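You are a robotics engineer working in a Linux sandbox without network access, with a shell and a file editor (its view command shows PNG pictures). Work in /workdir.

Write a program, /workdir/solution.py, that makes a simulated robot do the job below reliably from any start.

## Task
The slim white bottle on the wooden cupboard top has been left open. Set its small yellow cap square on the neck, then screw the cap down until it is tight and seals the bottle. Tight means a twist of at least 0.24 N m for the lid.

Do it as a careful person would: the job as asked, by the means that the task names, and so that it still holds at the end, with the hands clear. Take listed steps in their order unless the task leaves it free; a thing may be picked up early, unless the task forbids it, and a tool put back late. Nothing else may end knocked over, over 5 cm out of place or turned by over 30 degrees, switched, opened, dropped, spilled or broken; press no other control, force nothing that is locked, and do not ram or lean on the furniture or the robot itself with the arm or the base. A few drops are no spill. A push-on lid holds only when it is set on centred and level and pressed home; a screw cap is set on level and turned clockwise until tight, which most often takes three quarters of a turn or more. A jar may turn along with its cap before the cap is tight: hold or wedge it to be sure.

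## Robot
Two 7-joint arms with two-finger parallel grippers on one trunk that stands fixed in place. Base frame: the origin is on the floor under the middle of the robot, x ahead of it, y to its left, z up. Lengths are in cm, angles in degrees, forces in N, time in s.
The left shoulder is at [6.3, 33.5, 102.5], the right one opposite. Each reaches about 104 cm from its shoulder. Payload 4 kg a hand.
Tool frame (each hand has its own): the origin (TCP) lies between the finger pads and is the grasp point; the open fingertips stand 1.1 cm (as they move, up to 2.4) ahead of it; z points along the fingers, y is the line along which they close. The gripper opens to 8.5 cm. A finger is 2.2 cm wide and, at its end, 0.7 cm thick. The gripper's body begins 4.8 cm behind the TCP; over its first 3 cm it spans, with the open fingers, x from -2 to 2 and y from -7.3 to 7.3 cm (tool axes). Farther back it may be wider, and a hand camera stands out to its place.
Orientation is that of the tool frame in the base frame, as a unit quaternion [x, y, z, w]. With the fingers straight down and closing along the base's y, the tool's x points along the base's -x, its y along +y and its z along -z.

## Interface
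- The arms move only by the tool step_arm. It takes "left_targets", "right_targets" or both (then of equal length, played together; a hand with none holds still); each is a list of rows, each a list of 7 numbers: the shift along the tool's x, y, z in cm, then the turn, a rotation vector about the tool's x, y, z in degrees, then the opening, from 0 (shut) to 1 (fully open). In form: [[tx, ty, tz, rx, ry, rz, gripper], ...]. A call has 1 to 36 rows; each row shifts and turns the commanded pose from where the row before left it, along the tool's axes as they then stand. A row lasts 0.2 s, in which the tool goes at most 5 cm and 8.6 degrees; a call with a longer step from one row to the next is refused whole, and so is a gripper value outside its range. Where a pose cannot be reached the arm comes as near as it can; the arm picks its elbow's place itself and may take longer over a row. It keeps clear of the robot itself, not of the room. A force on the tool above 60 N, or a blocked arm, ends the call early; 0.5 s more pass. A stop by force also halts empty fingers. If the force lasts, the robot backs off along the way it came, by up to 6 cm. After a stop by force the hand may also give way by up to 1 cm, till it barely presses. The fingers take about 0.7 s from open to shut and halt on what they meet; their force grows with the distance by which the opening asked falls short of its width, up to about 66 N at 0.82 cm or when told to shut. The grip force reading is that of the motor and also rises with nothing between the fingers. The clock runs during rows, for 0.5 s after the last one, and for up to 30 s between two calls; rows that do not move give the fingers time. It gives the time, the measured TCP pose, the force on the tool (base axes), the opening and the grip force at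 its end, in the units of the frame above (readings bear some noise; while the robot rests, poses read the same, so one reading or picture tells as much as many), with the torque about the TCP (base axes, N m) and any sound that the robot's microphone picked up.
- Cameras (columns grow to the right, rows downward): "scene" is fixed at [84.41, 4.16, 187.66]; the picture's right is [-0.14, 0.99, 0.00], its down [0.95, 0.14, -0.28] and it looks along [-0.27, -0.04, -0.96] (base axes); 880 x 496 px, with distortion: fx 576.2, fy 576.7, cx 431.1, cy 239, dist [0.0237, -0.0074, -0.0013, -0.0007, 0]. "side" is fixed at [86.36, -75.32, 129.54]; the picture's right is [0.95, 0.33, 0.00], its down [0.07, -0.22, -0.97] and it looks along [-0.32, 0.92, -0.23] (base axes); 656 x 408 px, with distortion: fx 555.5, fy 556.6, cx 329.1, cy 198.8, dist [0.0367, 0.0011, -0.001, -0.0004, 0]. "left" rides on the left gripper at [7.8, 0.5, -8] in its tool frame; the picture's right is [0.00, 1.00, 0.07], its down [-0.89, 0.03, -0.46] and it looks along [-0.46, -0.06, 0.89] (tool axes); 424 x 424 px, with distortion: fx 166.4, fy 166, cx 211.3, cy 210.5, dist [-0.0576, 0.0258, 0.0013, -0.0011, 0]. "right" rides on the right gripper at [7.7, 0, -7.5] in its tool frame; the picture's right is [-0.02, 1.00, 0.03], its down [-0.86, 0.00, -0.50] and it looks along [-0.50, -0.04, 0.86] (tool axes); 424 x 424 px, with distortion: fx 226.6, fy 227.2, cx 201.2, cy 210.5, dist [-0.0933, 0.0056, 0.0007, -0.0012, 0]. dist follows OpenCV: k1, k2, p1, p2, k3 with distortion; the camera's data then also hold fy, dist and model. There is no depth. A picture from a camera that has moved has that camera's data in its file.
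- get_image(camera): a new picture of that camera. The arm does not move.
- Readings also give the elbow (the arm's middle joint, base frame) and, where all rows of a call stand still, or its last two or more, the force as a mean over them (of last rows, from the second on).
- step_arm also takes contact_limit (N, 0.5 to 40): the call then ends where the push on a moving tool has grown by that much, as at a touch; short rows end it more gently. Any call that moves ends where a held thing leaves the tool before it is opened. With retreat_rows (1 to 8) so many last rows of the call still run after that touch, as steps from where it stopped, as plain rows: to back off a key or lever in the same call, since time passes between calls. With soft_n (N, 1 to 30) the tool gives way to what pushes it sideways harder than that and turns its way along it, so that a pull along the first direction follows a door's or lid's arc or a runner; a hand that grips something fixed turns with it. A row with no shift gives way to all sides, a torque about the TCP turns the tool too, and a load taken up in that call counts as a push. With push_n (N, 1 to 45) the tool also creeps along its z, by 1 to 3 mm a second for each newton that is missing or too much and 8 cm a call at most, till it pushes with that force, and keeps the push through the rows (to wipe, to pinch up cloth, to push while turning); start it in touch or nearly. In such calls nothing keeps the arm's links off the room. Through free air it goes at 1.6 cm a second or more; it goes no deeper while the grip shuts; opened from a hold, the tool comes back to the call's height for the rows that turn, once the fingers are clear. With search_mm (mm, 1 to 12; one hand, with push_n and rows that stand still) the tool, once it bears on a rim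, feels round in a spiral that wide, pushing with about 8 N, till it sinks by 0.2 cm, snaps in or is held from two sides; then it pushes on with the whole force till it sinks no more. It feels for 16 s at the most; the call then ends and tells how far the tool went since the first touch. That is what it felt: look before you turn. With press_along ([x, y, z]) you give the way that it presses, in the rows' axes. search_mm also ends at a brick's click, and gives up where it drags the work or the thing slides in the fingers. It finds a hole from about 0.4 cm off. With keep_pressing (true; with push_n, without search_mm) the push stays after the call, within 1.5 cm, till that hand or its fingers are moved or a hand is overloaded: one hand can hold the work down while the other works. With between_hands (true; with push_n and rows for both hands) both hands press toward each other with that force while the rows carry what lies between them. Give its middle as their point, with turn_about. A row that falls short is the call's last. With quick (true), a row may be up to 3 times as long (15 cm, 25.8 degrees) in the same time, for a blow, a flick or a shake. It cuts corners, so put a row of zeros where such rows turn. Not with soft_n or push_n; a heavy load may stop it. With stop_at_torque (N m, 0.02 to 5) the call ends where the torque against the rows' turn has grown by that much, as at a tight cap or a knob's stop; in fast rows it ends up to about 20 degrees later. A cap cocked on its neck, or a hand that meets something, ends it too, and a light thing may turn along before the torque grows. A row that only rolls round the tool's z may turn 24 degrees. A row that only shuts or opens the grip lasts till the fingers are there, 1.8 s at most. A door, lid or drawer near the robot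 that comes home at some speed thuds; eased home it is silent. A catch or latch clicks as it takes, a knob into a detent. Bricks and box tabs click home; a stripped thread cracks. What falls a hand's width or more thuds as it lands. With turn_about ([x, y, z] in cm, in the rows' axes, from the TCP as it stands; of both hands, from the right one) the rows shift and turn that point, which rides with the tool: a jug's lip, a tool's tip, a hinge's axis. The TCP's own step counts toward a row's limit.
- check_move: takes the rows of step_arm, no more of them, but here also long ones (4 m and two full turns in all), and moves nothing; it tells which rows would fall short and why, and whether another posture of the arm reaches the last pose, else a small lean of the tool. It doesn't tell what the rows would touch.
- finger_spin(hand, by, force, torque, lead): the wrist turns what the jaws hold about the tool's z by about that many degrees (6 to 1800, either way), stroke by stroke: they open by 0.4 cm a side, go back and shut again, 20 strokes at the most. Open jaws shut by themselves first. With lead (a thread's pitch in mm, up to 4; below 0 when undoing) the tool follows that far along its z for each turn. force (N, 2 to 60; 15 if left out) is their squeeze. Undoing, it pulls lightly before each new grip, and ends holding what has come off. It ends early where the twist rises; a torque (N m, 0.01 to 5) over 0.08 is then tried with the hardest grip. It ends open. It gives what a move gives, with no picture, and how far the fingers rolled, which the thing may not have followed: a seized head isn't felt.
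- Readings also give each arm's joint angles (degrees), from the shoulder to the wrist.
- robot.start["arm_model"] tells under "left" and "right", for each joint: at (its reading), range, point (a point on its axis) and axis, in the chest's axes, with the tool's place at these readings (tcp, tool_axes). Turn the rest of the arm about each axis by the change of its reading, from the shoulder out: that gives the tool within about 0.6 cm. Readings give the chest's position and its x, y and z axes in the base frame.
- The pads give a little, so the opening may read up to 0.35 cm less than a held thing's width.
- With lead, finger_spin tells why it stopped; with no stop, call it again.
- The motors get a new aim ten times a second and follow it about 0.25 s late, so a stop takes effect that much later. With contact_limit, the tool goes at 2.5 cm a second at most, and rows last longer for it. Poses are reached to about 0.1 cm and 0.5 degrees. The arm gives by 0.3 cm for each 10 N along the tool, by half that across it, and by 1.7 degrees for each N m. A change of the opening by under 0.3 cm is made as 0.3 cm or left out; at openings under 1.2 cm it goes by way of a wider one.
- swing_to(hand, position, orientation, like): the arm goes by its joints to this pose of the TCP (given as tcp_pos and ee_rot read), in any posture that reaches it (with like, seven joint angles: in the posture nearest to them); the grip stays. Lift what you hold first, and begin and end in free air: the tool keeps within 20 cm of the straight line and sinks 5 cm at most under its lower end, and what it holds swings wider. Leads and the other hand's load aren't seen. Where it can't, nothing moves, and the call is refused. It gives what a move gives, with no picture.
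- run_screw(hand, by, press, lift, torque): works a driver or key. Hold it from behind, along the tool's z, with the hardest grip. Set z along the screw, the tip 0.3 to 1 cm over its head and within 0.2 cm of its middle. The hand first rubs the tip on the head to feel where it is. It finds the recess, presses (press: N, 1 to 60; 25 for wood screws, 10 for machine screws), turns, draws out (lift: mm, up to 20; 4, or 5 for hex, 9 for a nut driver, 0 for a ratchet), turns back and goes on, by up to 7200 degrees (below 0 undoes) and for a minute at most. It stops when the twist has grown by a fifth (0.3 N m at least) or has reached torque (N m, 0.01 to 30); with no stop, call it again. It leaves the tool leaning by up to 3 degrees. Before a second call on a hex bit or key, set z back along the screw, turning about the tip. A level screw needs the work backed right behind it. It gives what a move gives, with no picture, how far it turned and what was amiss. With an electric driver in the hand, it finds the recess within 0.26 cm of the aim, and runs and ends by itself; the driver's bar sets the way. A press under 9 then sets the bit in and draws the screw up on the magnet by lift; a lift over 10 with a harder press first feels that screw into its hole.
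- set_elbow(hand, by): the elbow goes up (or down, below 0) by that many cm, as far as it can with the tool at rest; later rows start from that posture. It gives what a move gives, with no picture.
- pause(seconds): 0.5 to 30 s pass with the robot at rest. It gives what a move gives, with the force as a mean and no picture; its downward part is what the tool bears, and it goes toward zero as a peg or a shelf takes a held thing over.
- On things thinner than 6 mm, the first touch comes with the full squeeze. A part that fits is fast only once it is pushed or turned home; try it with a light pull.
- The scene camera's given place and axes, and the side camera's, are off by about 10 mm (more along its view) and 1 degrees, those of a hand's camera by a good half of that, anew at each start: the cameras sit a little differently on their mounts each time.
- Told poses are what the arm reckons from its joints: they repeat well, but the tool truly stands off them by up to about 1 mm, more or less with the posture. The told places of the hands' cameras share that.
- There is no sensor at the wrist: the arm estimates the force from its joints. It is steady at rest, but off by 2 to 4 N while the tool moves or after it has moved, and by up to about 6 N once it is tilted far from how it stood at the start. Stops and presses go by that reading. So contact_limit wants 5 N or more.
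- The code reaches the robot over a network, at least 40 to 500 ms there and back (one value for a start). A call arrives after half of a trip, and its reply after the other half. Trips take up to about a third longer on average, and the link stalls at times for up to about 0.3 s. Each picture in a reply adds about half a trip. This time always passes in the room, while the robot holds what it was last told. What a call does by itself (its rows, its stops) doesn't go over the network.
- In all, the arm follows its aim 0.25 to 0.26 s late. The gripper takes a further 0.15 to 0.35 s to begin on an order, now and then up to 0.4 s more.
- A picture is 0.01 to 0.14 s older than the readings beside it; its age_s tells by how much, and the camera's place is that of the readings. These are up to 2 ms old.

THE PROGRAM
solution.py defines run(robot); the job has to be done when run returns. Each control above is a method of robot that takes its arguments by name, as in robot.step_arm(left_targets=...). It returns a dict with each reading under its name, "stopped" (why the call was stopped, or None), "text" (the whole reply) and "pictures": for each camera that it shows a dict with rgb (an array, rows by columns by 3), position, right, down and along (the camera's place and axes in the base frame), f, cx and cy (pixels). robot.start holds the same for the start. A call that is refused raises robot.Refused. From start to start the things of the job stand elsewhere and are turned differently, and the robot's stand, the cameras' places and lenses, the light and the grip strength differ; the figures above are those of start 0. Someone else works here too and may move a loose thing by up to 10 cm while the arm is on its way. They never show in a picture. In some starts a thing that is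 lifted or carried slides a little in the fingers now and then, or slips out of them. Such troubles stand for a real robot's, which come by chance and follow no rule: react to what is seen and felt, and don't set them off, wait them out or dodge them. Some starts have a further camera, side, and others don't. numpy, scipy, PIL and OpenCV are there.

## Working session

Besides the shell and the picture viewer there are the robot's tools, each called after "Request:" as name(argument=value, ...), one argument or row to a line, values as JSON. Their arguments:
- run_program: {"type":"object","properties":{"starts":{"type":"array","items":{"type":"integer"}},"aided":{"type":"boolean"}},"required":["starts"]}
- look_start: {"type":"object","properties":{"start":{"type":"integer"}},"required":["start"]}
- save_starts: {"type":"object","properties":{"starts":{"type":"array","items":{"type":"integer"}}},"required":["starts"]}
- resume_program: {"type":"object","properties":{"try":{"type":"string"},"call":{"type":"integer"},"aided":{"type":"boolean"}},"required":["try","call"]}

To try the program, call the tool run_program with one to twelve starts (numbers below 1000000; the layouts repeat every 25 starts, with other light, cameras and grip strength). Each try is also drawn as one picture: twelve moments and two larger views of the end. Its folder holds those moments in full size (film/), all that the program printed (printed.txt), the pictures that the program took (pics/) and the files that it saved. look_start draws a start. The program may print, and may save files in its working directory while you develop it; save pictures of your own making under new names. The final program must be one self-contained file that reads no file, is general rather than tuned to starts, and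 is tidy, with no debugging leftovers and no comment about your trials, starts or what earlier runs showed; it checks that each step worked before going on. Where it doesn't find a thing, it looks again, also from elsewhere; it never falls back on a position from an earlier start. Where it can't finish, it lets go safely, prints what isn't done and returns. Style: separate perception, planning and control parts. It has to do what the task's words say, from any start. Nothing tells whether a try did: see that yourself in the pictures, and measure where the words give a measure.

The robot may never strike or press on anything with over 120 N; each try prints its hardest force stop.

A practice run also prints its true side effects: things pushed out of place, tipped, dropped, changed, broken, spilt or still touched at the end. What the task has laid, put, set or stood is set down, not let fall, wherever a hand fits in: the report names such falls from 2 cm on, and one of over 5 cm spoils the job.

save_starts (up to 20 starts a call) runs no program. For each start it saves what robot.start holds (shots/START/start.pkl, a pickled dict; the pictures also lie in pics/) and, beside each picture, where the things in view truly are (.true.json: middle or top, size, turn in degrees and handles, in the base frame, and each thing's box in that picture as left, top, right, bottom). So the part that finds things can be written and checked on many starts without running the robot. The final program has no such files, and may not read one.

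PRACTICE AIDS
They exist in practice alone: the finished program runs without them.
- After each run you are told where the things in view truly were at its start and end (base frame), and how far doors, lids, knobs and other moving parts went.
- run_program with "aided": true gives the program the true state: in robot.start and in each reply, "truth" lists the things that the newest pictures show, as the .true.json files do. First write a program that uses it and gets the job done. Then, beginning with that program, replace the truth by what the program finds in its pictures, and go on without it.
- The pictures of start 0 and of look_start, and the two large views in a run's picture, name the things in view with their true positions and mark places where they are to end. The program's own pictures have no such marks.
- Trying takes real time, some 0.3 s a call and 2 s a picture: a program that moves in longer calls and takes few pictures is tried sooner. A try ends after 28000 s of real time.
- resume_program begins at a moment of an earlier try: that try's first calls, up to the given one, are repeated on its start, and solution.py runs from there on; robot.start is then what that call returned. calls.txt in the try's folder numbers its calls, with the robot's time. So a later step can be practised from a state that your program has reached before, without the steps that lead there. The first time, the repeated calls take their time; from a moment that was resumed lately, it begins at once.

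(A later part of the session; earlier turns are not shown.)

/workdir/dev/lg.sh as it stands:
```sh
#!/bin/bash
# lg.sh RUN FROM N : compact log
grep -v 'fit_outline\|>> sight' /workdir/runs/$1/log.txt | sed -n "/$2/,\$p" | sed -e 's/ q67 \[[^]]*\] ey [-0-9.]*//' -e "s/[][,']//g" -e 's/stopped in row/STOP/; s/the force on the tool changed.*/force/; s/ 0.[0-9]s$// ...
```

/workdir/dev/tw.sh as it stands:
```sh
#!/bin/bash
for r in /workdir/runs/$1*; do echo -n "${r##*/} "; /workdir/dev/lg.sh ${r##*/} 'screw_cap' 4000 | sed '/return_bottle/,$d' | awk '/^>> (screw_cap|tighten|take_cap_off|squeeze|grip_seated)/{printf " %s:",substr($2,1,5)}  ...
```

Request:
run_program(
  starts=[109,236,208,117,238,118,129,140,228,232,134,233],
)

```text
start 109: the program ran to its end; ended at 293 s after 139 calls; force stops 0; side effects: none; picture: runs/042_start109/film.png
truly, at the start (base frame, cm): micellar water bottle middle [83.5, -11.7, 96.7], turned 134.0 degrees; teaspoon middle [58.5, -36.4, 90.7], turned -151.0 degrees; mug middle [56.6, -51.0, 94.8], turned -92.0 degrees; lid middle [72.2, -15.4, 90.9], turned 55.0 degrees
truly, at the end (base frame, cm): micellar water bottle middle [83.5, -11.6, 96.7], turned 132.0 degrees; scent diffuser mist key middle [83.1, 25.3, 93.7], slid to -0.0 (shut 0.0, open 0.2); scent diffuser lid middle [91.5, 27.4, 102.8], turned to -0.0 degrees (shut 0.0, open 80.0); lid middle [83.5, -11.6, 102.8], turned 153.0 degrees; scent diffuser middle [89.8, 27.6, 95.2], turned -96.0 degrees
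truly, parts that move: scent diffuser mist key slides from 0 (shut) to 2 (open) mm: -0 at the start, -0 to -0 on the way, -0 at the end; scent diffuser lid turns from 0 (shut) to 80 (open) degrees: -0 at the start, -0 to -0 on the way, -0 at the end
The cap is tight: 0.43 N m after 275 degrees.
Done: the bottle stands closed in its place.

start 236: the program ran to its end; ended at 196 s after 97 calls; force stops 0; side effects: none; picture: runs/042_start236/film.png
truly, at the start (base frame, cm): micellar water bottle middle [87.5, -18.7, 97.5], turned 22.0 degrees; lid middle [70.7, -20.7, 91.8], turned 74.0 degrees
truly, at the end (base frame, cm): micellar water bottle middle [87.4, -18.7, 97.5], turned 26.0 degrees; scent diffuser mist key middle [87.3, 21.1, 94.6], slid to -0.0 (shut 0.0, open 0.2); scent diffuser lid middle [95.6, 23.6, 103.7], turned to -0.0 degrees (shut 0.0, open 80.0); lid middle [96.1, 6.4, 98.3], turned -64.0 degrees; lid middle [94.8, 0.7, 98.3], turned -48.0 degrees; scent diffuser middle [93.9, 23.7, 96.1], turned -93.0 degrees; oil dropper bottle middle [96.1, 6.4, 94.9], turned -64.0 degrees; oil dropper bottle middle [94.8, 0.7, 94.9], turned -48.0 degrees; lid middle [87.4, -18.7, 103.6], turned 178.0 degrees
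truly, parts that move: scent diffuser mist key slides from 0 (shut) to 2 (open) mm: -0 at the start, -0 to -0 on the way, -0 at the end; scent diffuser lid turns from 0 (shut) to 80 (open) degrees: -0 at the start, -0 to -0 on the way, -0 at the end
The cap is tight: 0.47 N m after 272 degrees.
Done: the bottle stands closed in its place.

start 208: the program ran to its end; ended at 231 s after 110 calls; force stops 0; side effects: none; picture: runs/042_start208/film.png
truly, at the start (base frame, cm): micellar water bottle middle [76.2, -17.6, 98.4], turned -46.0 degrees; teaspoon middle [58.2, -34.1, 92.5], turned 176.0 degrees; mug middle [59.0, -47.6, 96.5], turned -128.0 degrees; lid middle [66.1, -19.1, 92.7], turned 83.0 degrees
truly, at the end (base frame, cm): micellar water bottle middle [76.4, -17.5, 98.4], turned -60.0 degrees; scent diffuser mist key middle [81.1, 24.6, 95.5], slid to -0.0 (shut 0.0, open 0.2); lid middle [87.3, 4.9, 99.2], turned -119.0 degrees; scent diffuser lid middle [89.6, 26.8, 104.6], turned to -0.0 degrees (shut 0.0, open 80.0); lid middle [89.7, 10.4, 99.2], turned -125.0 degrees; oil dropper bottle middle [87.3, 4.9, 95.8], turned -119.0 degrees; oil dropper bottle middle [89.7, 10.4, 95.8], turned -125.0 degrees; scent diffuser middle [87.8, 27.0, 97.0], turned -95.0 degrees; lid middle [76.4, -17.5, 104.5], turned 171.0 degrees; teaspoon middle [58.2, -34.1, 92.5], turned 176.0 degrees; scent diffuser plug middle [107.5, 16.2, 103.3], turned -95.0 degrees
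truly, parts that move: scent diffuser mist key slides from 0 (shut) to 2 (open) mm: -0 at the start, -0 to -0 on the way, -0 at the end; scent diffuser lid turns from 0 (shut) to 80 (open) degrees: -0 at the start, -0 to -0 on the way, -0 at the end
The cap is tight: 0.47 N m after 277 degrees.
Done: the bottle stands closed in its place.

start 117: the program ran to its end; ended at 199 s after 100 calls; force stops 0; side effects: none; picture: runs/042_start117/film.png
truly, at the start (base frame, cm): micellar water bottle middle [81.1, 9.2, 97.6], turned -48.0 degrees; teaspoon middle [57.8, -28.1, 91.7], turned 133.0 degrees; mug middle [54.2, -39.4, 95.7], turned -63.0 degrees; lid middle [63.9, -5.0, 91.9], turned 102.0 degrees; scent diffuser mist key middle [77.7, 34.0, 94.7], slid to -0.0 (shut 0.0, open 0.2)
truly, at the end (base frame, cm): micellar water bottle middle [81.0, 9.2, 97.6], turned -47.0 degrees; lid middle [81.0, 9.2, 103.7], turned -162.0 degrees; scent diffuser mist key middle [77.7, 34.0, 94.7], slid to -0.0 (shut 0.0, open 0.2); scent diffuser lid middle [85.9, 37.0, 103.8], turned to -0.0 degrees (shut 0.0, open 80.0); scent diffuser middle [84.1, 37.0, 96.2], turned -90.0 degrees; teaspoon middle [57.8, -28.1, 91.7], turned 133.0 degrees; lid middle [100.8, 14.0, 98.4], turned -65.0 degrees; mug middle [54.2, -39.4, 95.7], turned -63.0 degrees; lid middle [102.1, 19.5, 98.4], turned -80.0 degrees; oil dropper bottle middle [100.8, 14.0, 95.0], turned -65.0 degrees; camomile box middle [96.7, 18.7, 146.0], turned -93.0 degrees; mint tea box middle [97.0, 6.9, 146.0], turned -95.0 degrees; scent diffuser plug middle [104.6, 28.0, 102.5], turned -90.0 degrees; oil dropper bottle middle [102.1, 19.5, 95.0], turned -80.0 degrees
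truly, parts that move: scent diffuser mist key slides from 0 (shut) to 2 (open) mm: -0 at the start, -0 to -0 on the way, -0 at the end; scent diffuser lid turns from 0 (shut) to 80 (open) degrees: -0 at the start, -0 to -0 on the way, -0 at the end; kettle lid turns from 0 (shut) to 82 (open) degrees: -0 at the start, -0 to -0 on the way, -0 at the end
The cap is tight: 0.51 N m after 274 degrees.
Done: the bottle stands closed in its place.

start 238: the program ran to its end; ended at 232 s after 110 calls; force stops 0; side effects: none; picture: runs/042_start238/film.png
truly, at the start (base frame, cm): micellar water bottle middle [92.3, 4.5, 97.9], turned 141.0 degrees; teaspoon middle [61.1, -27.3, 92.0], turned 174.0 degrees
truly, at the end (base frame, cm): micellar water bottle middle [92.0, 4.7, 97.9], turned 139.0 degrees; lid middle [92.0, 4.7, 104.0], turned -128.0 degrees; scent diffuser mist key middle [78.4, 34.1, 95.0], slid to -0.0 (shut 0.0, open 0.2); scent diffuser lid middle [86.6, 37.1, 104.1], turned to -0.0 degrees (shut 0.0, open 80.0); scent diffuser middle [84.8, 37.1, 96.5], turned -90.0 degrees; teaspoon middle [61.1, -27.3, 92.0], turned 174.0 degrees; lid middle [102.6, 14.4, 98.7], turned -120.0 degrees; mug middle [65.8, -36.6, 96.0], turned -107.0 degrees; lid middle [103.3, 21.0, 98.7], turned -59.0 degrees; oil dropper bottle middle [102.6, 14.4, 95.3], turned -120.0 degrees; camomile box middle [97.4, 18.8, 146.3], turned -93.0 degrees
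truly, parts that move: scent diffuser mist key slides from 0 (shut) to 2 (open) mm: -0 at the start, -0 to -0 on the way, -0 at the end; scent diffuser lid turns from 0 (shut) to 80 (open) degrees: -0 at the start, -0 to -0 on the way, -0 at the end
The cap is tight: 0.47 N m after 283 degrees.
Done: the bottle stands closed in its place.

start 118: the program ran to its end; ended at 191 s after 98 calls; force stops 0; side effects: none; picture: runs/042_start118/film.png
truly, at the start (base frame, cm): micellar water bottle middle [54.3, 6.0, 97.6], turned 16.0 degrees; teaspoon middle [65.7, -29.8, 91.7], turned 176.0 degrees; mug middle [63.5, -39.7, 95.7], turned -102.0 degrees
truly, at the end (base frame, cm): micellar water bottle middle [54.2, 6.0, 97.6], turned 18.0 degrees; lid middle [54.2, 6.0, 103.7], turned -178.0 degrees; lid middle [89.6, 9.2, 98.4], turned -87.0 degrees; lid middle [90.0, 14.8, 98.4], turned -80.0 degrees; scent diffuser mist key middle [81.8, 28.6, 94.7], slid to -0.0 (shut 0.0, open 0.2); scent diffuser lid middle [90.1, 31.3, 103.8], turned to -0.0 degrees (shut 0.0, open 80.0); oil dropper bottle middle [89.6, 9.2, 95.0], turned -87.0 degrees; oil dropper bottle middle [90.0, 14.8, 95.0], turned -80.0 degrees; scent diffuser middle [88.3, 31.4, 96.2], turned -92.0 degrees; teaspoon middle [65.7, -29.8, 91.7], turned 176.0 degrees; mug middle [63.5, -39.7, 95.7], turned -102.0 degrees
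truly, parts that move: scent diffuser mist key slides from 0 (shut) to 2 (open) mm: -0 at the start, -0 to -0 on the way, -0 at the end; scent diffuser lid turns from 0 (shut) to 80 (open) degrees: -0 at the start, -0 to -0 on the way, -0 at the end
The cap is tight: 0.51 N m after 273 degrees.
Done: the bottle stands closed in its place.

start 129: the program ran to its end; ended at 404 s after 234 calls; force stops 0; side effects: none; picture: runs/042_start129/film.png
truly, at the start (base frame, cm): micellar water bottle middle [71.8, -2.4, 98.2], turned -174.0 degrees; lid middle [70.1, -9.2, 92.5], turned 43.0 degrees; mug middle [64.3, -42.1, 96.3], turned -53.0 degrees
truly, at the end (base frame, cm): micellar water bottle middle [71.7, -2.3, 98.2], turned -180.0 degrees; lid middle [71.7, -2.3, 104.3], turned -15.0 degrees; lid middle [90.1, 17.7, 99.0], turned -31.0 degrees; lid middle [91.1, 10.9, 99.0], turned -113.0 degrees; scent diffuser mist key middle [83.1, 30.7, 95.3], slid to -0.0 (shut 0.0, open 0.2); oil dropper bottle middle [90.1, 17.7, 95.6], turned -31.0 degrees; oil dropper bottle middle [91.1, 10.9, 95.6], turned -113.0 degrees; scent diffuser lid middle [91.2, 33.9, 104.4], turned to -0.0 degrees (shut 0.0, open 80.0); scent diffuser middle [89.4, 33.9, 96.8], turned -89.0 degrees; teaspoon middle [71.3, -28.8, 92.3], turned -178.0 degrees
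truly, parts that move: scent diffuser mist key slides from 0 (shut) to 2 (open) mm: -0 at the start, -0 to -0 on the way, -0 at the end; scent diffuser lid turns from 0 (shut) to 80 (open) degrees: -0 at the start, -0 to -0 on the way, -0 at the end
Trying again: a held thing left the fingers
Trying again: a held thing left the fingers
The cap is tight: 0.49 N m after 275 degrees.
Done: the bottle stands closed in its place.

start 140: the program ran to its end; ended at 201 s after 109 calls; force stops 0; side effects: none; picture: runs/042_start140/film.png
truly, at the start (base frame, cm): micellar water bottle middle [84.3, 4.1, 98.4], turned 20.0 degrees; teaspoon middle [66.4, -18.1, 92.5], turned 157.0 degrees; scent diffuser mist key middle [73.8, 43.2, 95.5], slid to -0.0 (shut 0.0, open 0.2)
truly, at the end (base frame, cm): micellar water bottle middle [84.3, 4.1, 98.4], turned 19.0 degrees; lid middle [84.3, 4.1, 104.5], turned 165.0 degrees; scent diffuser mist key middle [73.8, 43.2, 95.5], slid to -0.0 (shut 0.0, open 0.2); teaspoon middle [66.4, -18.1, 92.5], turned 157.0 degrees; scent diffuser lid middle [81.6, 47.2, 104.6], turned to -0.0 degrees (shut 0.0, open 80.0); mint tea box middle [96.2, 18.6, 144.3], turned 2.0 degrees; scent diffuser middle [79.9, 47.0, 97.0], turned -83.0 degrees; lid middle [101.2, 26.3, 99.2], turned -111.0 degrees; mug middle [66.6, -38.1, 96.5], turned -54.0 degrees; lid middle [99.8, 32.9, 99.2], turned -68.0 degrees; oil dropper bottle middle [101.2, 26.3, 95.8], turned -111.0 degrees
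truly, parts that move: scent diffuser mist key slides from 0 (shut) to 2 (open) mm: -0 at the start, -0 to -0 on the way, -0 at the end; scent diffuser lid turns from 0 (shut) to 80 (open) degrees: -0 at the start, -0 to -0 on the way, -0 at the end; kettle lid turns from 0 (shut) to 82 (open) degrees: -0 at the start, -0 to -0 on the way, -0 at the end
The cap is tight: 0.45 N m after 273 degrees.
Done: the bottle stands closed in its place.

start 228: the program ran to its end; ended at 179 s after 98 calls; force stops 0; side effects: none; picture: runs/042_start228/film.png
truly, at the start (base frame, cm): micellar water bottle middle [56.9, -15.5, 97.7], turned -128.0 degrees; mug middle [54.4, -45.6, 95.8], turned -80.0 degrees; teaspoon middle [56.1, -35.9, 91.7], turned -180.0 degrees
truly, at the end (base frame, cm): micellar water bottle middle [56.9, -15.5, 97.7], turned -134.0 degrees; lid middle [56.9, -15.5, 103.8], turned 133.0 degrees; lid middle [81.0, 6.0, 98.5], turned -82.0 degrees; lid middle [82.9, 10.8, 98.5], turned -151.0 degrees; oil dropper bottle middle [81.0, 6.0, 95.0], turned -82.0 degrees; oil dropper bottle middle [82.9, 10.8, 95.0], turned -151.0 degrees; scent diffuser mist key middle [84.3, 24.7, 94.7], slid to -0.0 (shut 0.0, open 0.2); scent diffuser lid middle [92.8, 26.7, 103.8], turned to -0.0 degrees (shut 0.0, open 80.0); scent diffuser middle [91.1, 26.9, 96.2], turned -96.0 degrees; teaspoon middle [56.1, -35.9, 91.7], turned -180.0 degrees
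truly, parts that move: scent diffuser mist key slides from 0 (shut) to 2 (open) mm: -0 at the start, -0 to -0 on the way, -0 at the end; scent diffuser lid turns from 0 (shut) to 80 (open) degrees: -0 at the start, -0 to -0 on the way, -0 at the end
The cap is tight: 0.49 N m after 273 degrees.
Done: the bottle stands closed in its place.

start 232: the program ran to its end; ended at 199 s after 107 calls; force stops 0; side effects: none; picture: runs/042_start232/film.png
truly, at the start (base frame, cm): micellar water bottle middle [86.0, -21.0, 96.9], turned 83.0 degrees; teaspoon middle [62.1, -42.7, 91.0], turned -179.0 degrees; lid middle [73.4, -23.2, 91.2], turned 42.0 degrees; mug middle [64.8, -55.0, 95.0], turned -108.0 degrees
truly, at the end (base frame, cm): micellar water bottle middle [86.0, -21.0, 96.9], turned 91.0 degrees; scent diffuser mist key middle [86.2, 17.4, 94.0], slid to -0.0 (shut 0.0, open 0.2); scent diffuser lid middle [94.7, 19.6, 103.1], turned to -0.0 degrees (shut 0.0, open 80.0); scent diffuser middle [92.9, 19.8, 95.5], turned -95.0 degrees; lid middle [86.0, -21.0, 103.0], turned 149.0 degrees
truly, parts that move: scent diffuser mist key slides from 0 (shut) to 2 (open) mm: -0 at the start, -0 to -0 on the way, -0 at the end; scent diffuser lid turns from 0 (shut) to 80 (open) degrees: -0 at the start, -0 to -0 on the way, -0 at the end
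The cap is tight: 0.54 N m after 272 degrees.
Done: the bottle stands closed in its place.

start 134: the program ran to its end; ended at 189 s after 94 calls; force stops 0; side effects: none; picture: runs/042_start134/film.png
truly, at the start (base frame, cm): micellar water bottle middle [83.5, -11.7, 96.7], turned 134.0 degrees; teaspoon middle [58.5, -36.4, 90.7], turned -151.0 degrees; mug middle [56.6, -51.0, 94.8], turned -92.0 degrees; lid middle [72.2, -15.4, 90.9], turned 55.0 degrees
truly, at the end (base frame, cm): micellar water bottle middle [83.2, -11.3, 96.7], turned 127.0 degrees; scent diffuser mist key middle [83.1, 25.3, 93.7], slid to -0.0 (shut 0.0, open 0.2); scent diffuser lid middle [91.5, 27.4, 102.8], turned to -0.0 degrees (shut 0.0, open 80.0); lid middle [83.2, -11.3, 102.8], turned 148.0 degrees; scent diffuser middle [89.8, 27.6, 95.2], turned -96.0 degrees
truly, parts that move: scent diffuser mist key slides from 0 (shut) to 2 (open) mm: -0 at the start, -0 to -0 on the way, -0 at the end; scent diffuser lid turns from 0 (shut) to 80 (open) degrees: -0 at the start, -0 to -0 on the way, -0 at the end
The cap is tight: 0.49 N m after 278 degrees.
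Done: the bottle stands closed in its place.

start 233: the program ran to its end; ended at 175 s after 97 calls; force stops 0; side effects: none; picture: runs/042_start233/film.png
truly, at the start (base frame, cm): micellar water bottle middle [76.2, -17.5, 98.4], turned -46.0 degrees; teaspoon middle [58.2, -34.0, 92.5], turned 176.0 degrees; lid middle [66.1, -19.0, 92.7], turned 83.0 degrees
truly, at the end (base frame, cm): micellar water bottle middle [76.2, -17.5, 98.4], turned -46.0 degrees; scent diffuser mist key middle [81.1, 24.6, 95.5], slid to -0.0 (shut 0.0, open 0.2); lid middle [87.3, 4.9, 99.2], turned -119.0 degrees; scent diffuser lid middle [89.6, 26.9, 104.6], turned to -0.0 degrees (shut 0.0, open 80.0); lid middle [89.7, 10.4, 99.2], turned -125.0 degrees; oil dropper bottle middle [87.3, 4.9, 95.8], turned -119.0 degrees; oil dropper bottle middle [89.7, 10.4, 95.8], turned -125.0 degrees; scent diffuser middle [87.8, 27.0, 97.0], turned -95.0 degrees; lid middle [76.2, -17.5, 104.5], turned 175.0 degrees; teaspoon middle [58.2, -34.0, 92.5], turned 176.0 degrees; scent diffuser plug middle [107.5, 16.3, 103.3], turned -95.0 degrees
truly, parts that move: scent diffuser mist key slides from 0 (shut) to 2 (open) mm: -0 at the start, -0 to -0 on the way, -0 at the end; scent diffuser lid turns from 0 (shut) to 80 (open) degrees: -0 at the start, -0 to -0 on the way, -0 at the end
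The cap is tight: 0.59 N m after 272 degrees.
Done: the bottle stands closed in its place.
```

```bash
cd /workdir && ls runs | sed 's/_start.*//' | uniq -c | tail -8; python3 dev/chk.py 042; dev/tw.sh 042; grep -h '>> \|spot_cap\|!' runs/042_start109/log.txt | grep -v 'sight\|check_grip' | tr '\n' ' ' | cut -c1-2500
```

```text
      1 028
     12 029
      8 030
     12 031
      2 032
      6 033
      6 034
     12 042
042_start109 b [ 83.2 -11.4] c [ 72.3 -15.3] bslide 0.1 inhand [-0. -0. -0.] tilt 0 looks 1 SEARCH seat [ 0.  -0.   0.6] 1
042_start117 b [80.6  9.4] c [63.8 -5.1] bslide 0.2 inhand [-0.1 -0.   0. ] tilt 0 looks 1  seat [ 0.  -0.   0.5] 4
042_start118 b [54.  6.] c [ 77.6 -11.1] bslide 0.1 inhand [-0.  -0.1 -0. ] tilt 1 looks 1 SEARCH seat [-0.  -0.1  0.6] 0
042_start129 b [71.6 -2.1] c [70.1 -9.2] bslide 0.1 0.1 0.0 0.3 0.1 inhand [-0.1 -0.   0.2] tilt 1 looks 1  seat [ 0.  -0.1  0.5] 1
042_start134 b [ 83.6 -11.8] c [ 72.1 -15.4] bslide 0.1 inhand [-0.1 -0.1  0. ] tilt 0 looks 1  seat [0.  0.  0.6] 1
042_start140 b [84.2  4.2] c [75.4  4.7] bslide 0.2 0.1 inhand [-0.  -0.2 -0.1] tilt 0 looks 1  seat [ 0.  -0.1  0.6] 0
042_start208 b [ 76.3 -17.7] c [ 66. -19.] bslide 0.1 0.1 inhand [-0. -0.  0.] tilt 0 looks 1  seat [ 0.  -0.1  0.6] 1
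042_start228 b [ 56.8 -15.4] c [ 75.3 -10.2] bslide 0.1 inhand [-0. -0.  0.] tilt 1 looks 1 SEARCH seat [0.  0.  0.6] 1
042_start232 b [ 86.2 -21.2] c [ 73.4 -23.1] bslide 0.1 0.1 inhand [-0.  -0.   0.1] tilt 2 looks 1 SEARCH seat [ 0.1 -0.   0.6] 1
042_start233 b [ 76.  -17.6] c [ 66.1 -19. ] bslide 0.2 inhand [-0.  -0.1 -0. ] tilt 1 looks 1  seat [ 0.  -0.   0.6] 1
042_start236 b [ 87.6 -18.9] c [ 70.6 -20.5] bslide 0.1 inhand [ 0.  -0.   0.1] tilt 0 looks 1  seat [ 0.  -0.   0.6] 2
042_start238 b [93.   4.3] c [67.8 -0.3] bslide 0.3 0.6 inhand [-0.3 -0.2  0.5] tilt 2 looks 1  seat [0.  0.  0.6] 0
042_start109  screw: grip_: -.03 -.03 -.03 .01 -.03 -.03 .04 -.00 .10 S tight: .13 .43 .49 .06
042_start117  screw: grip_: .03 .02 .02 .02 .02 .03 .06 .03 .03 S tight: .30 .51 -.09
042_start118  screw: grip_: .04 .03 .01 .00 .00 .00 .04 .04 .04 S tight: .53 .02
042_start129  screw: grip_: -.09 -.02 -.05 -.05 -.01 -.05 -.00 -.00 .06 S tight: .06 .49 -.04
042_start134  screw: grip_: .07 .03 .07 .07 .04 -.04 .07 .07 .05 S tight: .49 -.00
042_start140  screw: grip_: -.00 -.04 -.00 -.04 -.00 -.02 -.06 -.00 -.00 S tight: .45 -.00
042_start208  screw: grip_: .02 -.00 -.00 -.00 -.04 -.04 .00 .03 .07 S tight: .55 .09
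042_start228  screw: grip_: .00 .00 .00 .00 .00 -.04 -.04 .00 .13 S tight: .49 -.11
042_start232  screw: grip_: .01 -.06 -.04 -.10 .01 -.08 .00 -.04 .15 tight: .28 .54 -.00
042_start233  screw: grip_: .11 -.00 -.00 -.04 .02 -.00 .04 .02 .04 S tight: .38 .59 -.04
042_start236  screw: grip_: .03 .03 .07 .02 .02 .02 .02 .02 .19 tight: .38 .49 .02
042_start238  screw: grip_: .05 .09 .05 .09 .04 .02 -.00 .04 .09 S tight: .43 .47 -.00
>> run >> get_ready >> take_bottle >> seek_bottle >> grip_bottle >> squeeze_bottle >> close_bottle >> clear_right_hand >> reach >> fetch_cap >> seek_cap >> scan_for_cap   = spot_cap ([ 70.8  -15.    91.06] 0.14610556) 0.1s   = spot_cap ([ 71.2  -15.4   91.06] 0.1958057) 0.1s   = spot_cap ([ 71.6  -14.6   91.06] 0.16654176) 0.1s   = spot_cap ([ 71.2  -15.    91.06] 0.17458904) 0.1s   = spot_cap ([ 71.2  -15.    91.06] 0.19724064) 0.0s >> withdraw >> scan_for_cap   = spot_cap ([ 71.6  -15.    91.06] 0.1656825) 0.1s   = spot_cap ([ 70.8  -15.4   91.06] 0.18045509) 0.0s   = spot_cap ([ 71.6  -14.6   91.06] 0.17233664) 0.0s   = spot_cap ([ 71.2  -15.    91.06] 0.16910103) 0.1s   = spot_cap ([ 71.2  -15.    91.06] 0.18807673) 0.0s >> take_bottle >> seek_bottle >> grip_bottle >> squeeze_bottle >> make_room >> carry_bottle >> straighten_bottle >> regrip_bottle >> release_bottle >> grip_bottle >> squeeze_bottle >> examine_cap >> reach   = spot_cap ([ 72.4  -15.4   91.05] 0.18940826) 0.0s   = spot_cap ([ 72.8  -15.4   91.05] 0.16784047) 0.0s   = spot_cap ([ 72.   -15.4   91.05] 0.21519476) 0.0s >> make_room >> take_cap >> reach >> pinch_cap >> make_room >> seat_cap >> carry_cap >> screw_cap >> grip_seated_cap >> pinch_cap >> tighten >> clear_right_hand >> reach >> return_bottle >> carry_bottle >> straighten_bottle >> release_bottle >> withdraw >> check_result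 
```

View /workdir/runs/042_start129/film.png

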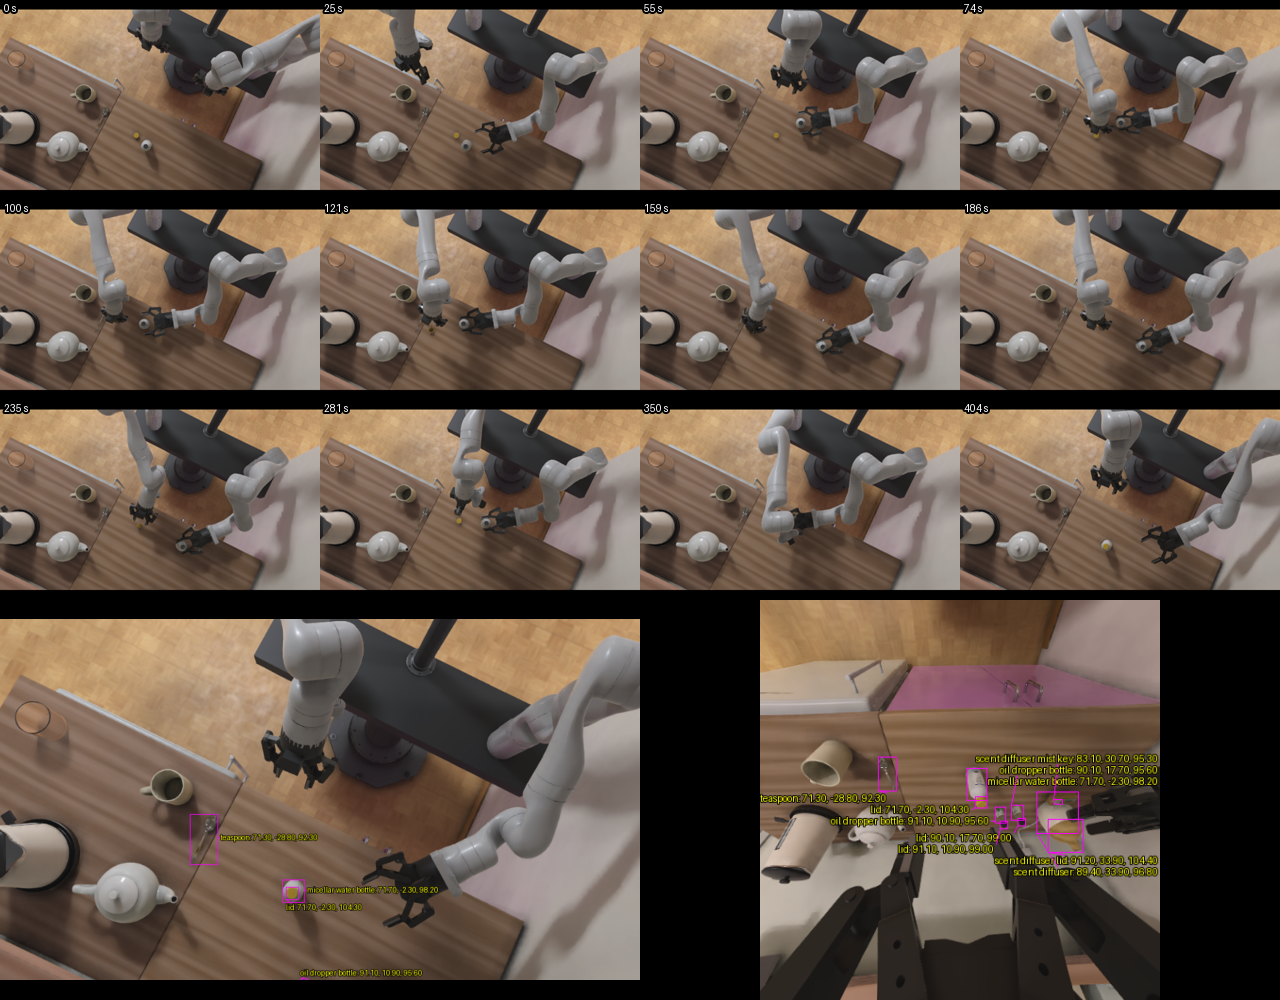

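Request:
run_program(
  starts=[165,123,119,239,198,145,211,142,179,185,100,101],
)

```text
start 165: the program ran to its end; ended at 235 s after 110 calls; force stops 0; side effects: none; picture: runs/043_start165/film.png
truly, at the start (base frame, cm): micellar water bottle middle [84.3, 4.1, 98.4], turned 20.0 degrees; teaspoon middle [66.4, -18.1, 92.5], turned 157.0 degrees; lid middle [75.3, 4.8, 92.7], turned 73.0 degrees
truly, at the end (base frame, cm): micellar water bottle middle [84.3, 4.1, 98.4], turned 19.0 degrees; lid middle [84.3, 4.1, 104.5], turned 165.0 degrees; scent diffuser mist key middle [73.8, 43.2, 95.5], slid to -0.0 (shut 0.0, open 0.2); teaspoon middle [66.4, -18.1, 92.5], turned 157.0 degrees; scent diffuser lid middle [81.6, 47.2, 104.6], turned to -0.0 degrees (shut 0.0, open 80.0); mint tea box middle [96.2, 18.6, 144.3], turned 2.0 degrees; scent diffuser middle [79.9, 47.0, 97.0], turned -83.0 degrees; lid middle [101.2, 26.3, 99.2], turned -111.0 degrees; mug middle [66.6, -38.1, 96.5], turned -54.0 degrees; lid middle [99.8, 32.9, 99.2], turned -68.0 degrees; oil dropper bottle middle [101.2, 26.3, 95.8], turned -111.0 degrees
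truly, parts that move: scent diffuser mist key slides from 0 (shut) to 2 (open) mm: -0 at the start, -0 to -0 on the way, -0 at the end; scent diffuser lid turns from 0 (shut) to 80 (open) degrees: -0 at the start, -0 to -0 on the way, -0 at the end; kettle lid turns from 0 (shut) to 82 (open) degrees: -0 at the start, -0 to -0 on the way, -0 at the end
The cap is tight: 0.51 N m after 273 degrees.
Done: the bottle stands closed in its place.

start 123: the program ran to its end; ended at 212 s after 95 calls; force stops 0; side effects: none; picture: runs/043_start123/film.png
truly, at the start (base frame, cm): micellar water bottle middle [88.6, 8.2, 97.6], turned -89.0 degrees; teaspoon middle [58.6, -25.2, 91.6], turned 150.0 degrees; mug middle [55.4, -36.5, 95.7], turned -120.0 degrees
truly, at the end (base frame, cm): micellar water bottle middle [88.7, 8.2, 97.6], turned -95.0 degrees; lid middle [88.7, 8.2, 103.7], turned -152.0 degrees; scent diffuser mist key middle [83.9, 34.4, 94.6], slid to -0.0 (shut 0.0, open 0.2); scent diffuser lid middle [92.2, 36.9, 103.7], turned to -0.0 degrees (shut 0.0, open 80.0); teaspoon middle [58.6, -25.2, 91.6], turned 150.0 degrees; mug middle [55.4, -36.5, 95.7], turned -120.0 degrees; scent diffuser middle [90.5, 37.0, 96.1], turned -93.0 degrees
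truly, parts that move: scent diffuser mist key slides from 0 (shut) to 2 (open) mm: -0 at the start, -0 to -0 on the way, -0 at the end; scent diffuser lid turns from 0 (shut) to 80 (open) degrees: -0 at the start, -0 to -0 on the way, -0 at the end
The cap is tight: 0.38 N m after 272 degrees.
Done: the bottle stands closed in its place.

start 119: the program ran to its end; ended at 250 s after 117 calls; force stops 0; side effects: none; picture: runs/043_start119/film.png
truly, at the start (base frame, cm): micellar water bottle middle [63.5, 8.9, 98.5], turned -19.0 degrees; air conditioner control warmer key middle [9.0, 56.0, 128.8], slid to -0.0 (shut 0.0, open 0.2); air conditioner control cooler key middle [5.4, 55.5, 128.8], slid to -0.0 (shut 0.0, open 0.2)
truly, at the end (base frame, cm): micellar water bottle middle [63.5, 8.9, 98.5], turned -20.0 degrees; lid middle [63.5, 8.9, 104.6], turned -160.0 degrees; lid middle [87.5, 24.0, 99.3], turned -42.0 degrees; lid middle [86.1, 29.3, 99.3], turned -45.0 degrees; oil dropper bottle middle [87.5, 24.0, 95.8], turned -42.0 degrees; oil dropper bottle middle [86.1, 29.3, 95.8], turned -45.0 degrees; scent diffuser mist key middle [79.4, 42.2, 95.5], slid to -0.0 (shut 0.0, open 0.2); scent diffuser lid middle [87.2, 46.2, 104.6], turned to -0.0 degrees (shut 0.0, open 80.0); teaspoon middle [73.1, -20.4, 92.5], turned -157.0 degrees; scent diffuser middle [85.4, 45.9, 97.0], turned -83.0 degrees; mug middle [76.2, -29.1, 96.6], turned -129.0 degrees
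truly, parts that move: air conditioner control warmer key slides from 0 (shut) to 2 (open) mm: -0 at the start, -0 to -0 on the way, -0 at the end; air conditioner control cooler key slides from 0 (shut) to 2 (open) mm: -0 at the start, -0 to -0 on the way, -0 at the end; scent diffuser mist key slides from 0 (shut) to 2 (open) mm: -0 at the start, -0 to -0 on the way, -0 at the end; scent diffuser lid turns from 0 (shut) to 80 (open) degrees: -0 at the start, -0 to -0 on the way, -0 at the end
The cap is tight: 0.53 N m after 273 degrees.
Done: the bottle stands closed in its place.

start 239: the program ran to its end; ended at 165 s after 99 calls; force stops 0; side effects: none; picture: runs/043_start239/film.png
truly, at the start (base frame, cm): micellar water bottle middle [68.2, -1.0, 98.0], turned 8.0 degrees; teaspoon middle [54.1, -35.3, 92.1], turned -174.0 degrees; lid middle [76.1, 10.7, 98.8], turned -120.0 degrees; oil dropper bottle middle [76.1, 10.7, 95.4], turned -120.0 degrees; lid middle [77.8, 5.2, 98.8], turned -125.0 degrees; lid middle [70.3, -8.4, 92.3], turned 54.0 degrees; oil dropper bottle middle [77.8, 5.2, 95.4], turned -125.0 degrees
truly, at the end (base frame, cm): micellar water bottle middle [68.4, -1.3, 98.0], turned -1.0 degrees; lid middle [68.4, -1.3, 104.1], turned 130.0 degrees; lid middle [76.1, 10.7, 98.8], turned -120.0 degrees; lid middle [77.8, 5.2, 98.8], turned -125.0 degrees; oil dropper bottle middle [76.1, 10.7, 95.4], turned -120.0 degrees; oil dropper bottle middle [77.8, 5.2, 95.4], turned -125.0 degrees; scent diffuser mist key middle [82.7, 24.1, 95.1], slid to -0.0 (shut 0.0, open 0.2); scent diffuser lid middle [91.1, 26.2, 104.2], turned to -0.0 degrees (shut 0.0, open 80.0); scent diffuser middle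 [89.4, 26.4, 96.6], turned -96.0 degrees; teaspoon middle [54.1, -35.3, 92.1], turned -174.0 degrees
truly, parts that move: scent diffuser mist key slides from 0 (shut) to 2 (open) mm: -0 at the start, -0 to -0 on the way, -0 at the end; scent diffuser lid turns from 0 (shut) to 80 (open) degrees: -0 at the start, -0 to -0 on the way, -0 at the end
The cap is tight: 0.53 N m after 287 degrees.
Done: the bottle stands closed in its place.

start 198: the program ran to its end; ended at 181 s after 98 calls; force stops 0; side effects: none; picture: runs/043_start198/film.png
truly, at the start (base frame, cm): micellar water bottle middle [88.6, 8.2, 97.6], turned -89.0 degrees; teaspoon middle [58.6, -25.2, 91.6], turned 150.0 degrees; mug middle [55.4, -36.5, 95.7], turned -120.0 degrees
truly, at the end (base frame, cm): micellar water bottle middle [88.6, 8.2, 97.6], turned -89.0 degrees; lid middle [88.6, 8.2, 103.7], turned -152.0 degrees; scent diffuser mist key middle [83.9, 34.4, 94.6], slid to -0.0 (shut 0.0, open 0.2); scent diffuser lid middle [92.2, 36.9, 103.7], turned to -0.0 degrees (shut 0.0, open 80.0); teaspoon middle [58.6, -25.2, 91.6], turned 150.0 degrees; mug middle [55.4, -36.5, 95.7], turned -120.0 degrees; scent diffuser middle [90.5, 37.0, 96.1], turned -93.0 degrees
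truly, parts that move: scent diffuser mist key slides from 0 (shut) to 2 (open) mm: -0 at the start, -0 to -0 on the way, -0 at the end; scent diffuser lid turns from 0 (shut) to 80 (open) degrees: -0 at the start, -0 to -0 on the way, -0 at the end
The cap is tight: 0.51 N m after 274 degrees.
Done: the bottle stands closed in its place.

start 145: the program ran to its end; ended at 206 s after 105 calls; force stops 0; side effects: none; picture: runs/043_start145/film.png
truly, at the start (base frame, cm): micellar water bottle middle [59.5, 5.4, 98.1], turned -90.0 degrees; teaspoon middle [58.8, -27.2, 92.2], turned -176.0 degrees; lid middle [69.2, 4.6, 92.4], turned 148.0 degrees; mug middle [64.4, -37.1, 96.2], turned -89.0 degrees; scent diffuser mist key middle [75.9, 39.7, 95.2], slid to -0.0 (shut 0.0, open 0.2)
truly, at the end (base frame, cm): micellar water bottle middle [59.5, 5.4, 98.1], turned -92.0 degrees; lid middle [59.5, 5.4, 104.2], turned -140.0 degrees; lid middle [89.0, 21.4, 98.9], turned -116.0 degrees; lid middle [86.9, 26.5, 98.9], turned -90.0 degrees; oil dropper bottle middle [89.0, 21.4, 95.5], turned -116.0 degrees; oil dropper bottle middle [86.9, 26.5, 95.5], turned -90.0 degrees; scent diffuser mist key middle [75.9, 39.7, 95.2], slid to -0.0 (shut 0.0, open 0.2); scent diffuser lid middle [83.8, 43.4, 104.3], turned to -0.0 degrees (shut 0.0, open 80.0); teaspoon middle [58.8, -27.2, 92.2], turned -176.0 degrees; scent diffuser middle [82.1, 43.2, 96.7], turned -85.0 degrees; mug middle [64.4, -37.1, 96.2], turned -89.0 degrees
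truly, parts that move: scent diffuser mist key slides from 0 (shut) to 2 (open) mm: -0 at the start, -0 to -0 on the way, -0 at the end; scent diffuser lid turns from 0 (shut) to 80 (open) degrees: -0 at the start, -0 to -0 on the way, -0 at the end; kettle lid turns from 0 (shut) to 82 (open) degrees: -0 at the start, -0 to -0 on the way, -0 at the end
The cap is tight: 0.43 N m after 274 degrees.
Done: the bottle stands closed in its place.

start 211: the program ran to its end; ended at 213 s after 97 calls; force stops 0; side effects: none; picture: runs/043_start211/film.png
truly, at the start (base frame, cm): micellar water bottle middle [87.5, -18.7, 97.5], turned 22.0 degrees; mug middle [59.4, -49.0, 95.6], turned -104.0 degrees; teaspoon middle [65.3, -39.8, 91.6], turned 146.0 degrees; lid middle [70.7, -20.7, 91.8], turned 74.0 degrees
truly, at the end (base frame, cm): micellar water bottle middle [87.4, -18.6, 97.5], turned 25.0 degrees; scent diffuser mist key middle [87.3, 21.1, 94.6], slid to -0.0 (shut 0.0, open 0.2); scent diffuser lid middle [95.6, 23.6, 103.7], turned to -0.0 degrees (shut 0.0, open 80.0); lid middle [96.1, 6.4, 98.3], turned -64.0 degrees; lid middle [94.8, 0.7, 98.3], turned -48.0 degrees; scent diffuser middle [93.9, 23.7, 96.1], turned -93.0 degrees; oil dropper bottle middle [96.1, 6.4, 94.9], turned -64.0 degrees; oil dropper bottle middle [94.8, 0.7, 94.9], turned -48.0 degrees; lid middle [87.4, -18.6, 103.6], turned 177.0 degrees
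truly, parts that move: scent diffuser mist key slides from 0 (shut) to 2 (open) mm: -0 at the start, -0 to -0 on the way, -0 at the end; scent diffuser lid turns from 0 (shut) to 80 (open) degrees: -0 at the start, -0 to -0 on the way, -0 at the end
The cap is tight: 0.47 N m after 275 degrees.
Done: the bottle stands closed in its place.

start 142: the program ran to its end; ended at 180 s after 96 calls; force stops 0; side effects: none; picture: runs/043_start142/film.png
truly, at the start (base frame, cm): micellar water bottle middle [81.1, 9.2, 97.6], turned -49.0 degrees; teaspoon middle [57.8, -28.2, 91.7], turned 133.0 degrees; lid middle [63.9, -5.0, 91.9], turned 102.0 degrees; mug middle [54.2, -39.4, 95.7], turned -63.0 degrees
truly, at the end (base frame, cm): micellar water bottle middle [81.1, 9.2, 97.6], turned -45.0 degrees; lid middle [81.1, 9.2, 103.7], turned -160.0 degrees; scent diffuser mist key middle [77.7, 34.0, 94.7], slid to -0.0 (shut 0.0, open 0.2); scent diffuser lid middle [85.9, 37.0, 103.8], turned to -0.0 degrees (shut 0.0, open 80.0); scent diffuser middle [84.2, 37.0, 96.2], turned -90.0 degrees; teaspoon middle [57.8, -28.2, 91.7], turned 133.0 degrees; lid middle [100.8, 13.9, 98.4], turned -65.0 degrees; mug middle [54.2, -39.4, 95.7], turned -63.0 degrees; lid middle [102.1, 19.5, 98.4], turned -80.0 degrees; oil dropper bottle middle [100.8, 13.9, 95.0], turned -65.0 degrees; camomile box middle [96.7, 18.7, 146.0], turned -93.0 degrees; scent diffuser plug middle [104.7, 27.9, 102.5], turned -90.0 degrees; oil dropper bottle middle [102.1, 19.5, 95.0], turned -80.0 degrees
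truly, parts that move: scent diffuser mist key slides from 0 (shut) to 2 (open) mm: -0 at the start, -0 to -0 on the way, -0 at the end; scent diffuser lid turns from 0 (shut) to 80 (open) degrees: -0 at the start, -0 to -0 on the way, -0 at the end; kettle lid turns from 0 (shut) to 82 (open) degrees: -0 at the start, -0 to -0 on the way, -0 at the end
The cap is tight: 0.45 N m after 274 degrees.
Done: the bottle stands closed in its place.

start 179: the program ran to its end; ended at 204 s after 106 calls; force stops 0; side effects: none; picture: runs/043_start179/film.png
truly, at the start (base frame, cm): micellar water bottle middle [71.8, -2.4, 98.2], turned -174.0 degrees; mug middle [64.3, -42.2, 96.3], turned -53.0 degrees; teaspoon middle [71.2, -28.8, 92.3], turned -178.0 degrees; lid middle [70.1, -9.2, 92.5], turned 43.0 degrees
truly, at the end (base frame, cm): micellar water bottle middle [72.0, -2.7, 98.2], turned -179.0 degrees; lid middle [72.0, -2.7, 104.3], turned 122.0 degrees; lid middle [90.1, 17.6, 99.0], turned -31.0 degrees; lid middle [91.1, 10.9, 99.0], turned -113.0 degrees; scent diffuser mist key middle [83.1, 30.7, 95.3], slid to -0.0 (shut 0.0, open 0.2); oil dropper bottle middle [90.1, 17.6, 95.6], turned -31.0 degrees; oil dropper bottle middle [91.1, 10.9, 95.6], turned -113.0 degrees; scent diffuser lid middle [91.2, 33.9, 104.4], turned to -0.0 degrees (shut 0.0, open 80.0); scent diffuser middle [89.4, 33.8, 96.8], turned -89.0 degrees; teaspoon middle [71.2, -28.8, 92.3], turned -178.0 degrees
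truly, parts that move: scent diffuser mist key slides from 0 (shut) to 2 (open) mm: -0 at the start, -0 to -0 on the way, -0 at the end; scent diffuser lid turns from 0 (shut) to 80 (open) degrees: -0 at the start, -0 to -0 on the way, -0 at the end
The cap is tight: 0.55 N m after 274 degrees.
Done: the bottle stands closed in its place.

start 185: the program ran to its end; ended at 210 s after 112 calls; force stops 0; side effects: none; picture: runs/043_start185/film.png
truly, at the start (base frame, cm): micellar water bottle middle [77.8, 10.6, 97.4], turned -45.0 degrees; teaspoon middle [56.9, -28.3, 91.4], turned -162.0 degrees; lid middle [71.1, -1.5, 91.6], turned 41.0 degrees; air conditioner control warmer key middle [17.6, 59.3, 127.7], slid to -0.0 (shut 0.0, open 0.2)
truly, at the end (base frame, cm): micellar water bottle middle [77.7, 10.6, 97.4], turned -47.0 degrees; lid middle [77.7, 10.6, 103.5], turned 132.0 degrees; lid middle [87.2, 19.2, 98.2], turned -139.0 degrees; lid middle [88.1, 12.5, 98.2], turned -117.0 degrees; oil dropper bottle middle [87.2, 19.2, 94.7], turned -139.0 degrees; oil dropper bottle middle [88.1, 12.5, 94.7], turned -117.0 degrees; scent diffuser mist key middle [84.3, 33.0, 94.4], slid to -0.0 (shut 0.0, open 0.2); scent diffuser lid middle [92.6, 35.5, 103.5], turned to -0.0 degrees (shut 0.0, open 80.0); teaspoon middle [56.9, -28.3, 91.4], turned -162.0 degrees; scent diffuser middle [90.9, 35.6, 95.9], turned -94.0 degrees
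truly, parts that move: air conditioner control warmer key slides from 0 (shut) to 2 (open) mm: -0 at the start, -0 to -0 on the way, -0 at the end; scent diffuser mist key slides from 0 (shut) to 2 (open) mm: -0 at the start, -0 to -0 on the way, -0 at the end; scent diffuser lid turns from 0 (shut) to 80 (open) degrees: -0 at the start, -0 to -0 on the way, -0 at the end; kettle lid turns from 0 (shut) to 82 (open) degrees: -0 at the start, -0 to -0 on the way, -0 at the end
The cap is tight: 0.55 N m after 274 degrees.
Done: the bottle stands closed in its place.

start 100: the program ran to its end; ended at 216 s after 100 calls; force stops 0; side effects: none; picture: runs/043_start100/film.png
truly, at the start (base frame, cm): micellar water bottle middle [87.6, -4.3, 97.8], turned -103.0 degrees; teaspoon middle [65.6, -31.9, 91.8], turned 155.0 degrees
truly, at the end (base frame, cm): micellar water bottle middle [87.6, -4.4, 97.8], turned -106.0 degrees; scent diffuser mist key middle [82.5, 28.4, 94.8], slid to -0.0 (shut 0.0, open 0.2); lid middle [87.6, -4.4, 103.9], turned -125.0 degrees; scent diffuser lid middle [90.6, 31.5, 103.9], turned to -0.0 degrees (shut 0.0, open 80.0); lid middle [95.9, 4.4, 98.6], turned -135.0 degrees; scent diffuser middle [88.9, 31.5, 96.3], turned -89.0 degrees; lid middle [97.3, 10.2, 98.6], turned -130.0 degrees; oil dropper bottle middle [95.9, 4.4, 95.1], turned -135.0 degrees; oil dropper bottle middle [97.3, 10.2, 95.1], turned -130.0 degrees; teaspoon middle [65.6, -31.9, 91.8], turned 155.0 degrees
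truly, parts that move: scent diffuser mist key slides from 0 (shut) to 2 (open) mm: -0 at the start, -0 to -0 on the way, -0 at the end; scent diffuser lid turns from 0 (shut) to 80 (open) degrees: -0 at the start, -0 to -0 on the way, -0 at the end
The cap is tight: 0.57 N m after 273 degrees.
Done: the bottle stands closed in its place.

start 101: the program ran to its end; ended at 207 s after 107 calls; force stops 0; side effects: none; picture: runs/043_start101/film.png
truly, at the start (base frame, cm): micellar water bottle middle [60.0, 2.9, 97.8], turned 114.0 degrees
truly, at the end (base frame, cm): micellar water bottle middle [59.7, 3.3, 97.8], turned 115.0 degrees; lid middle [59.7, 3.3, 103.9], turned 135.0 degrees; lid middle [86.5, 16.7, 98.6], turned -57.0 degrees; lid middle [87.3, 23.2, 98.6], turned -123.0 degrees; oil dropper bottle middle [86.5, 16.7, 95.1], turned -57.0 degrees; oil dropper bottle middle [87.3, 23.2, 95.1], turned -123.0 degrees; scent diffuser mist key middle [81.6, 35.8, 94.8], slid to -0.0 (shut 0.0, open 0.2); scent diffuser lid middle [89.5, 39.4, 103.9], turned to -0.0 degrees (shut 0.0, open 80.0); scent diffuser middle [87.8, 39.3, 96.3], turned -86.0 degrees; teaspoon middle [69.5, -26.4, 91.8], turned 162.0 degrees
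truly, parts that move: scent diffuser mist key slides from 0 (shut) to 2 (open) mm: -0 at the start, -0 to -0 on the way, -0 at the end; scent diffuser lid turns from 0 (shut) to 80 (open) degrees: -0 at the start, -0 to -0 on the way, -0 at the end
The cap is tight: 0.49 N m after 276 degrees.
Done: the bottle stands closed in its place.
```

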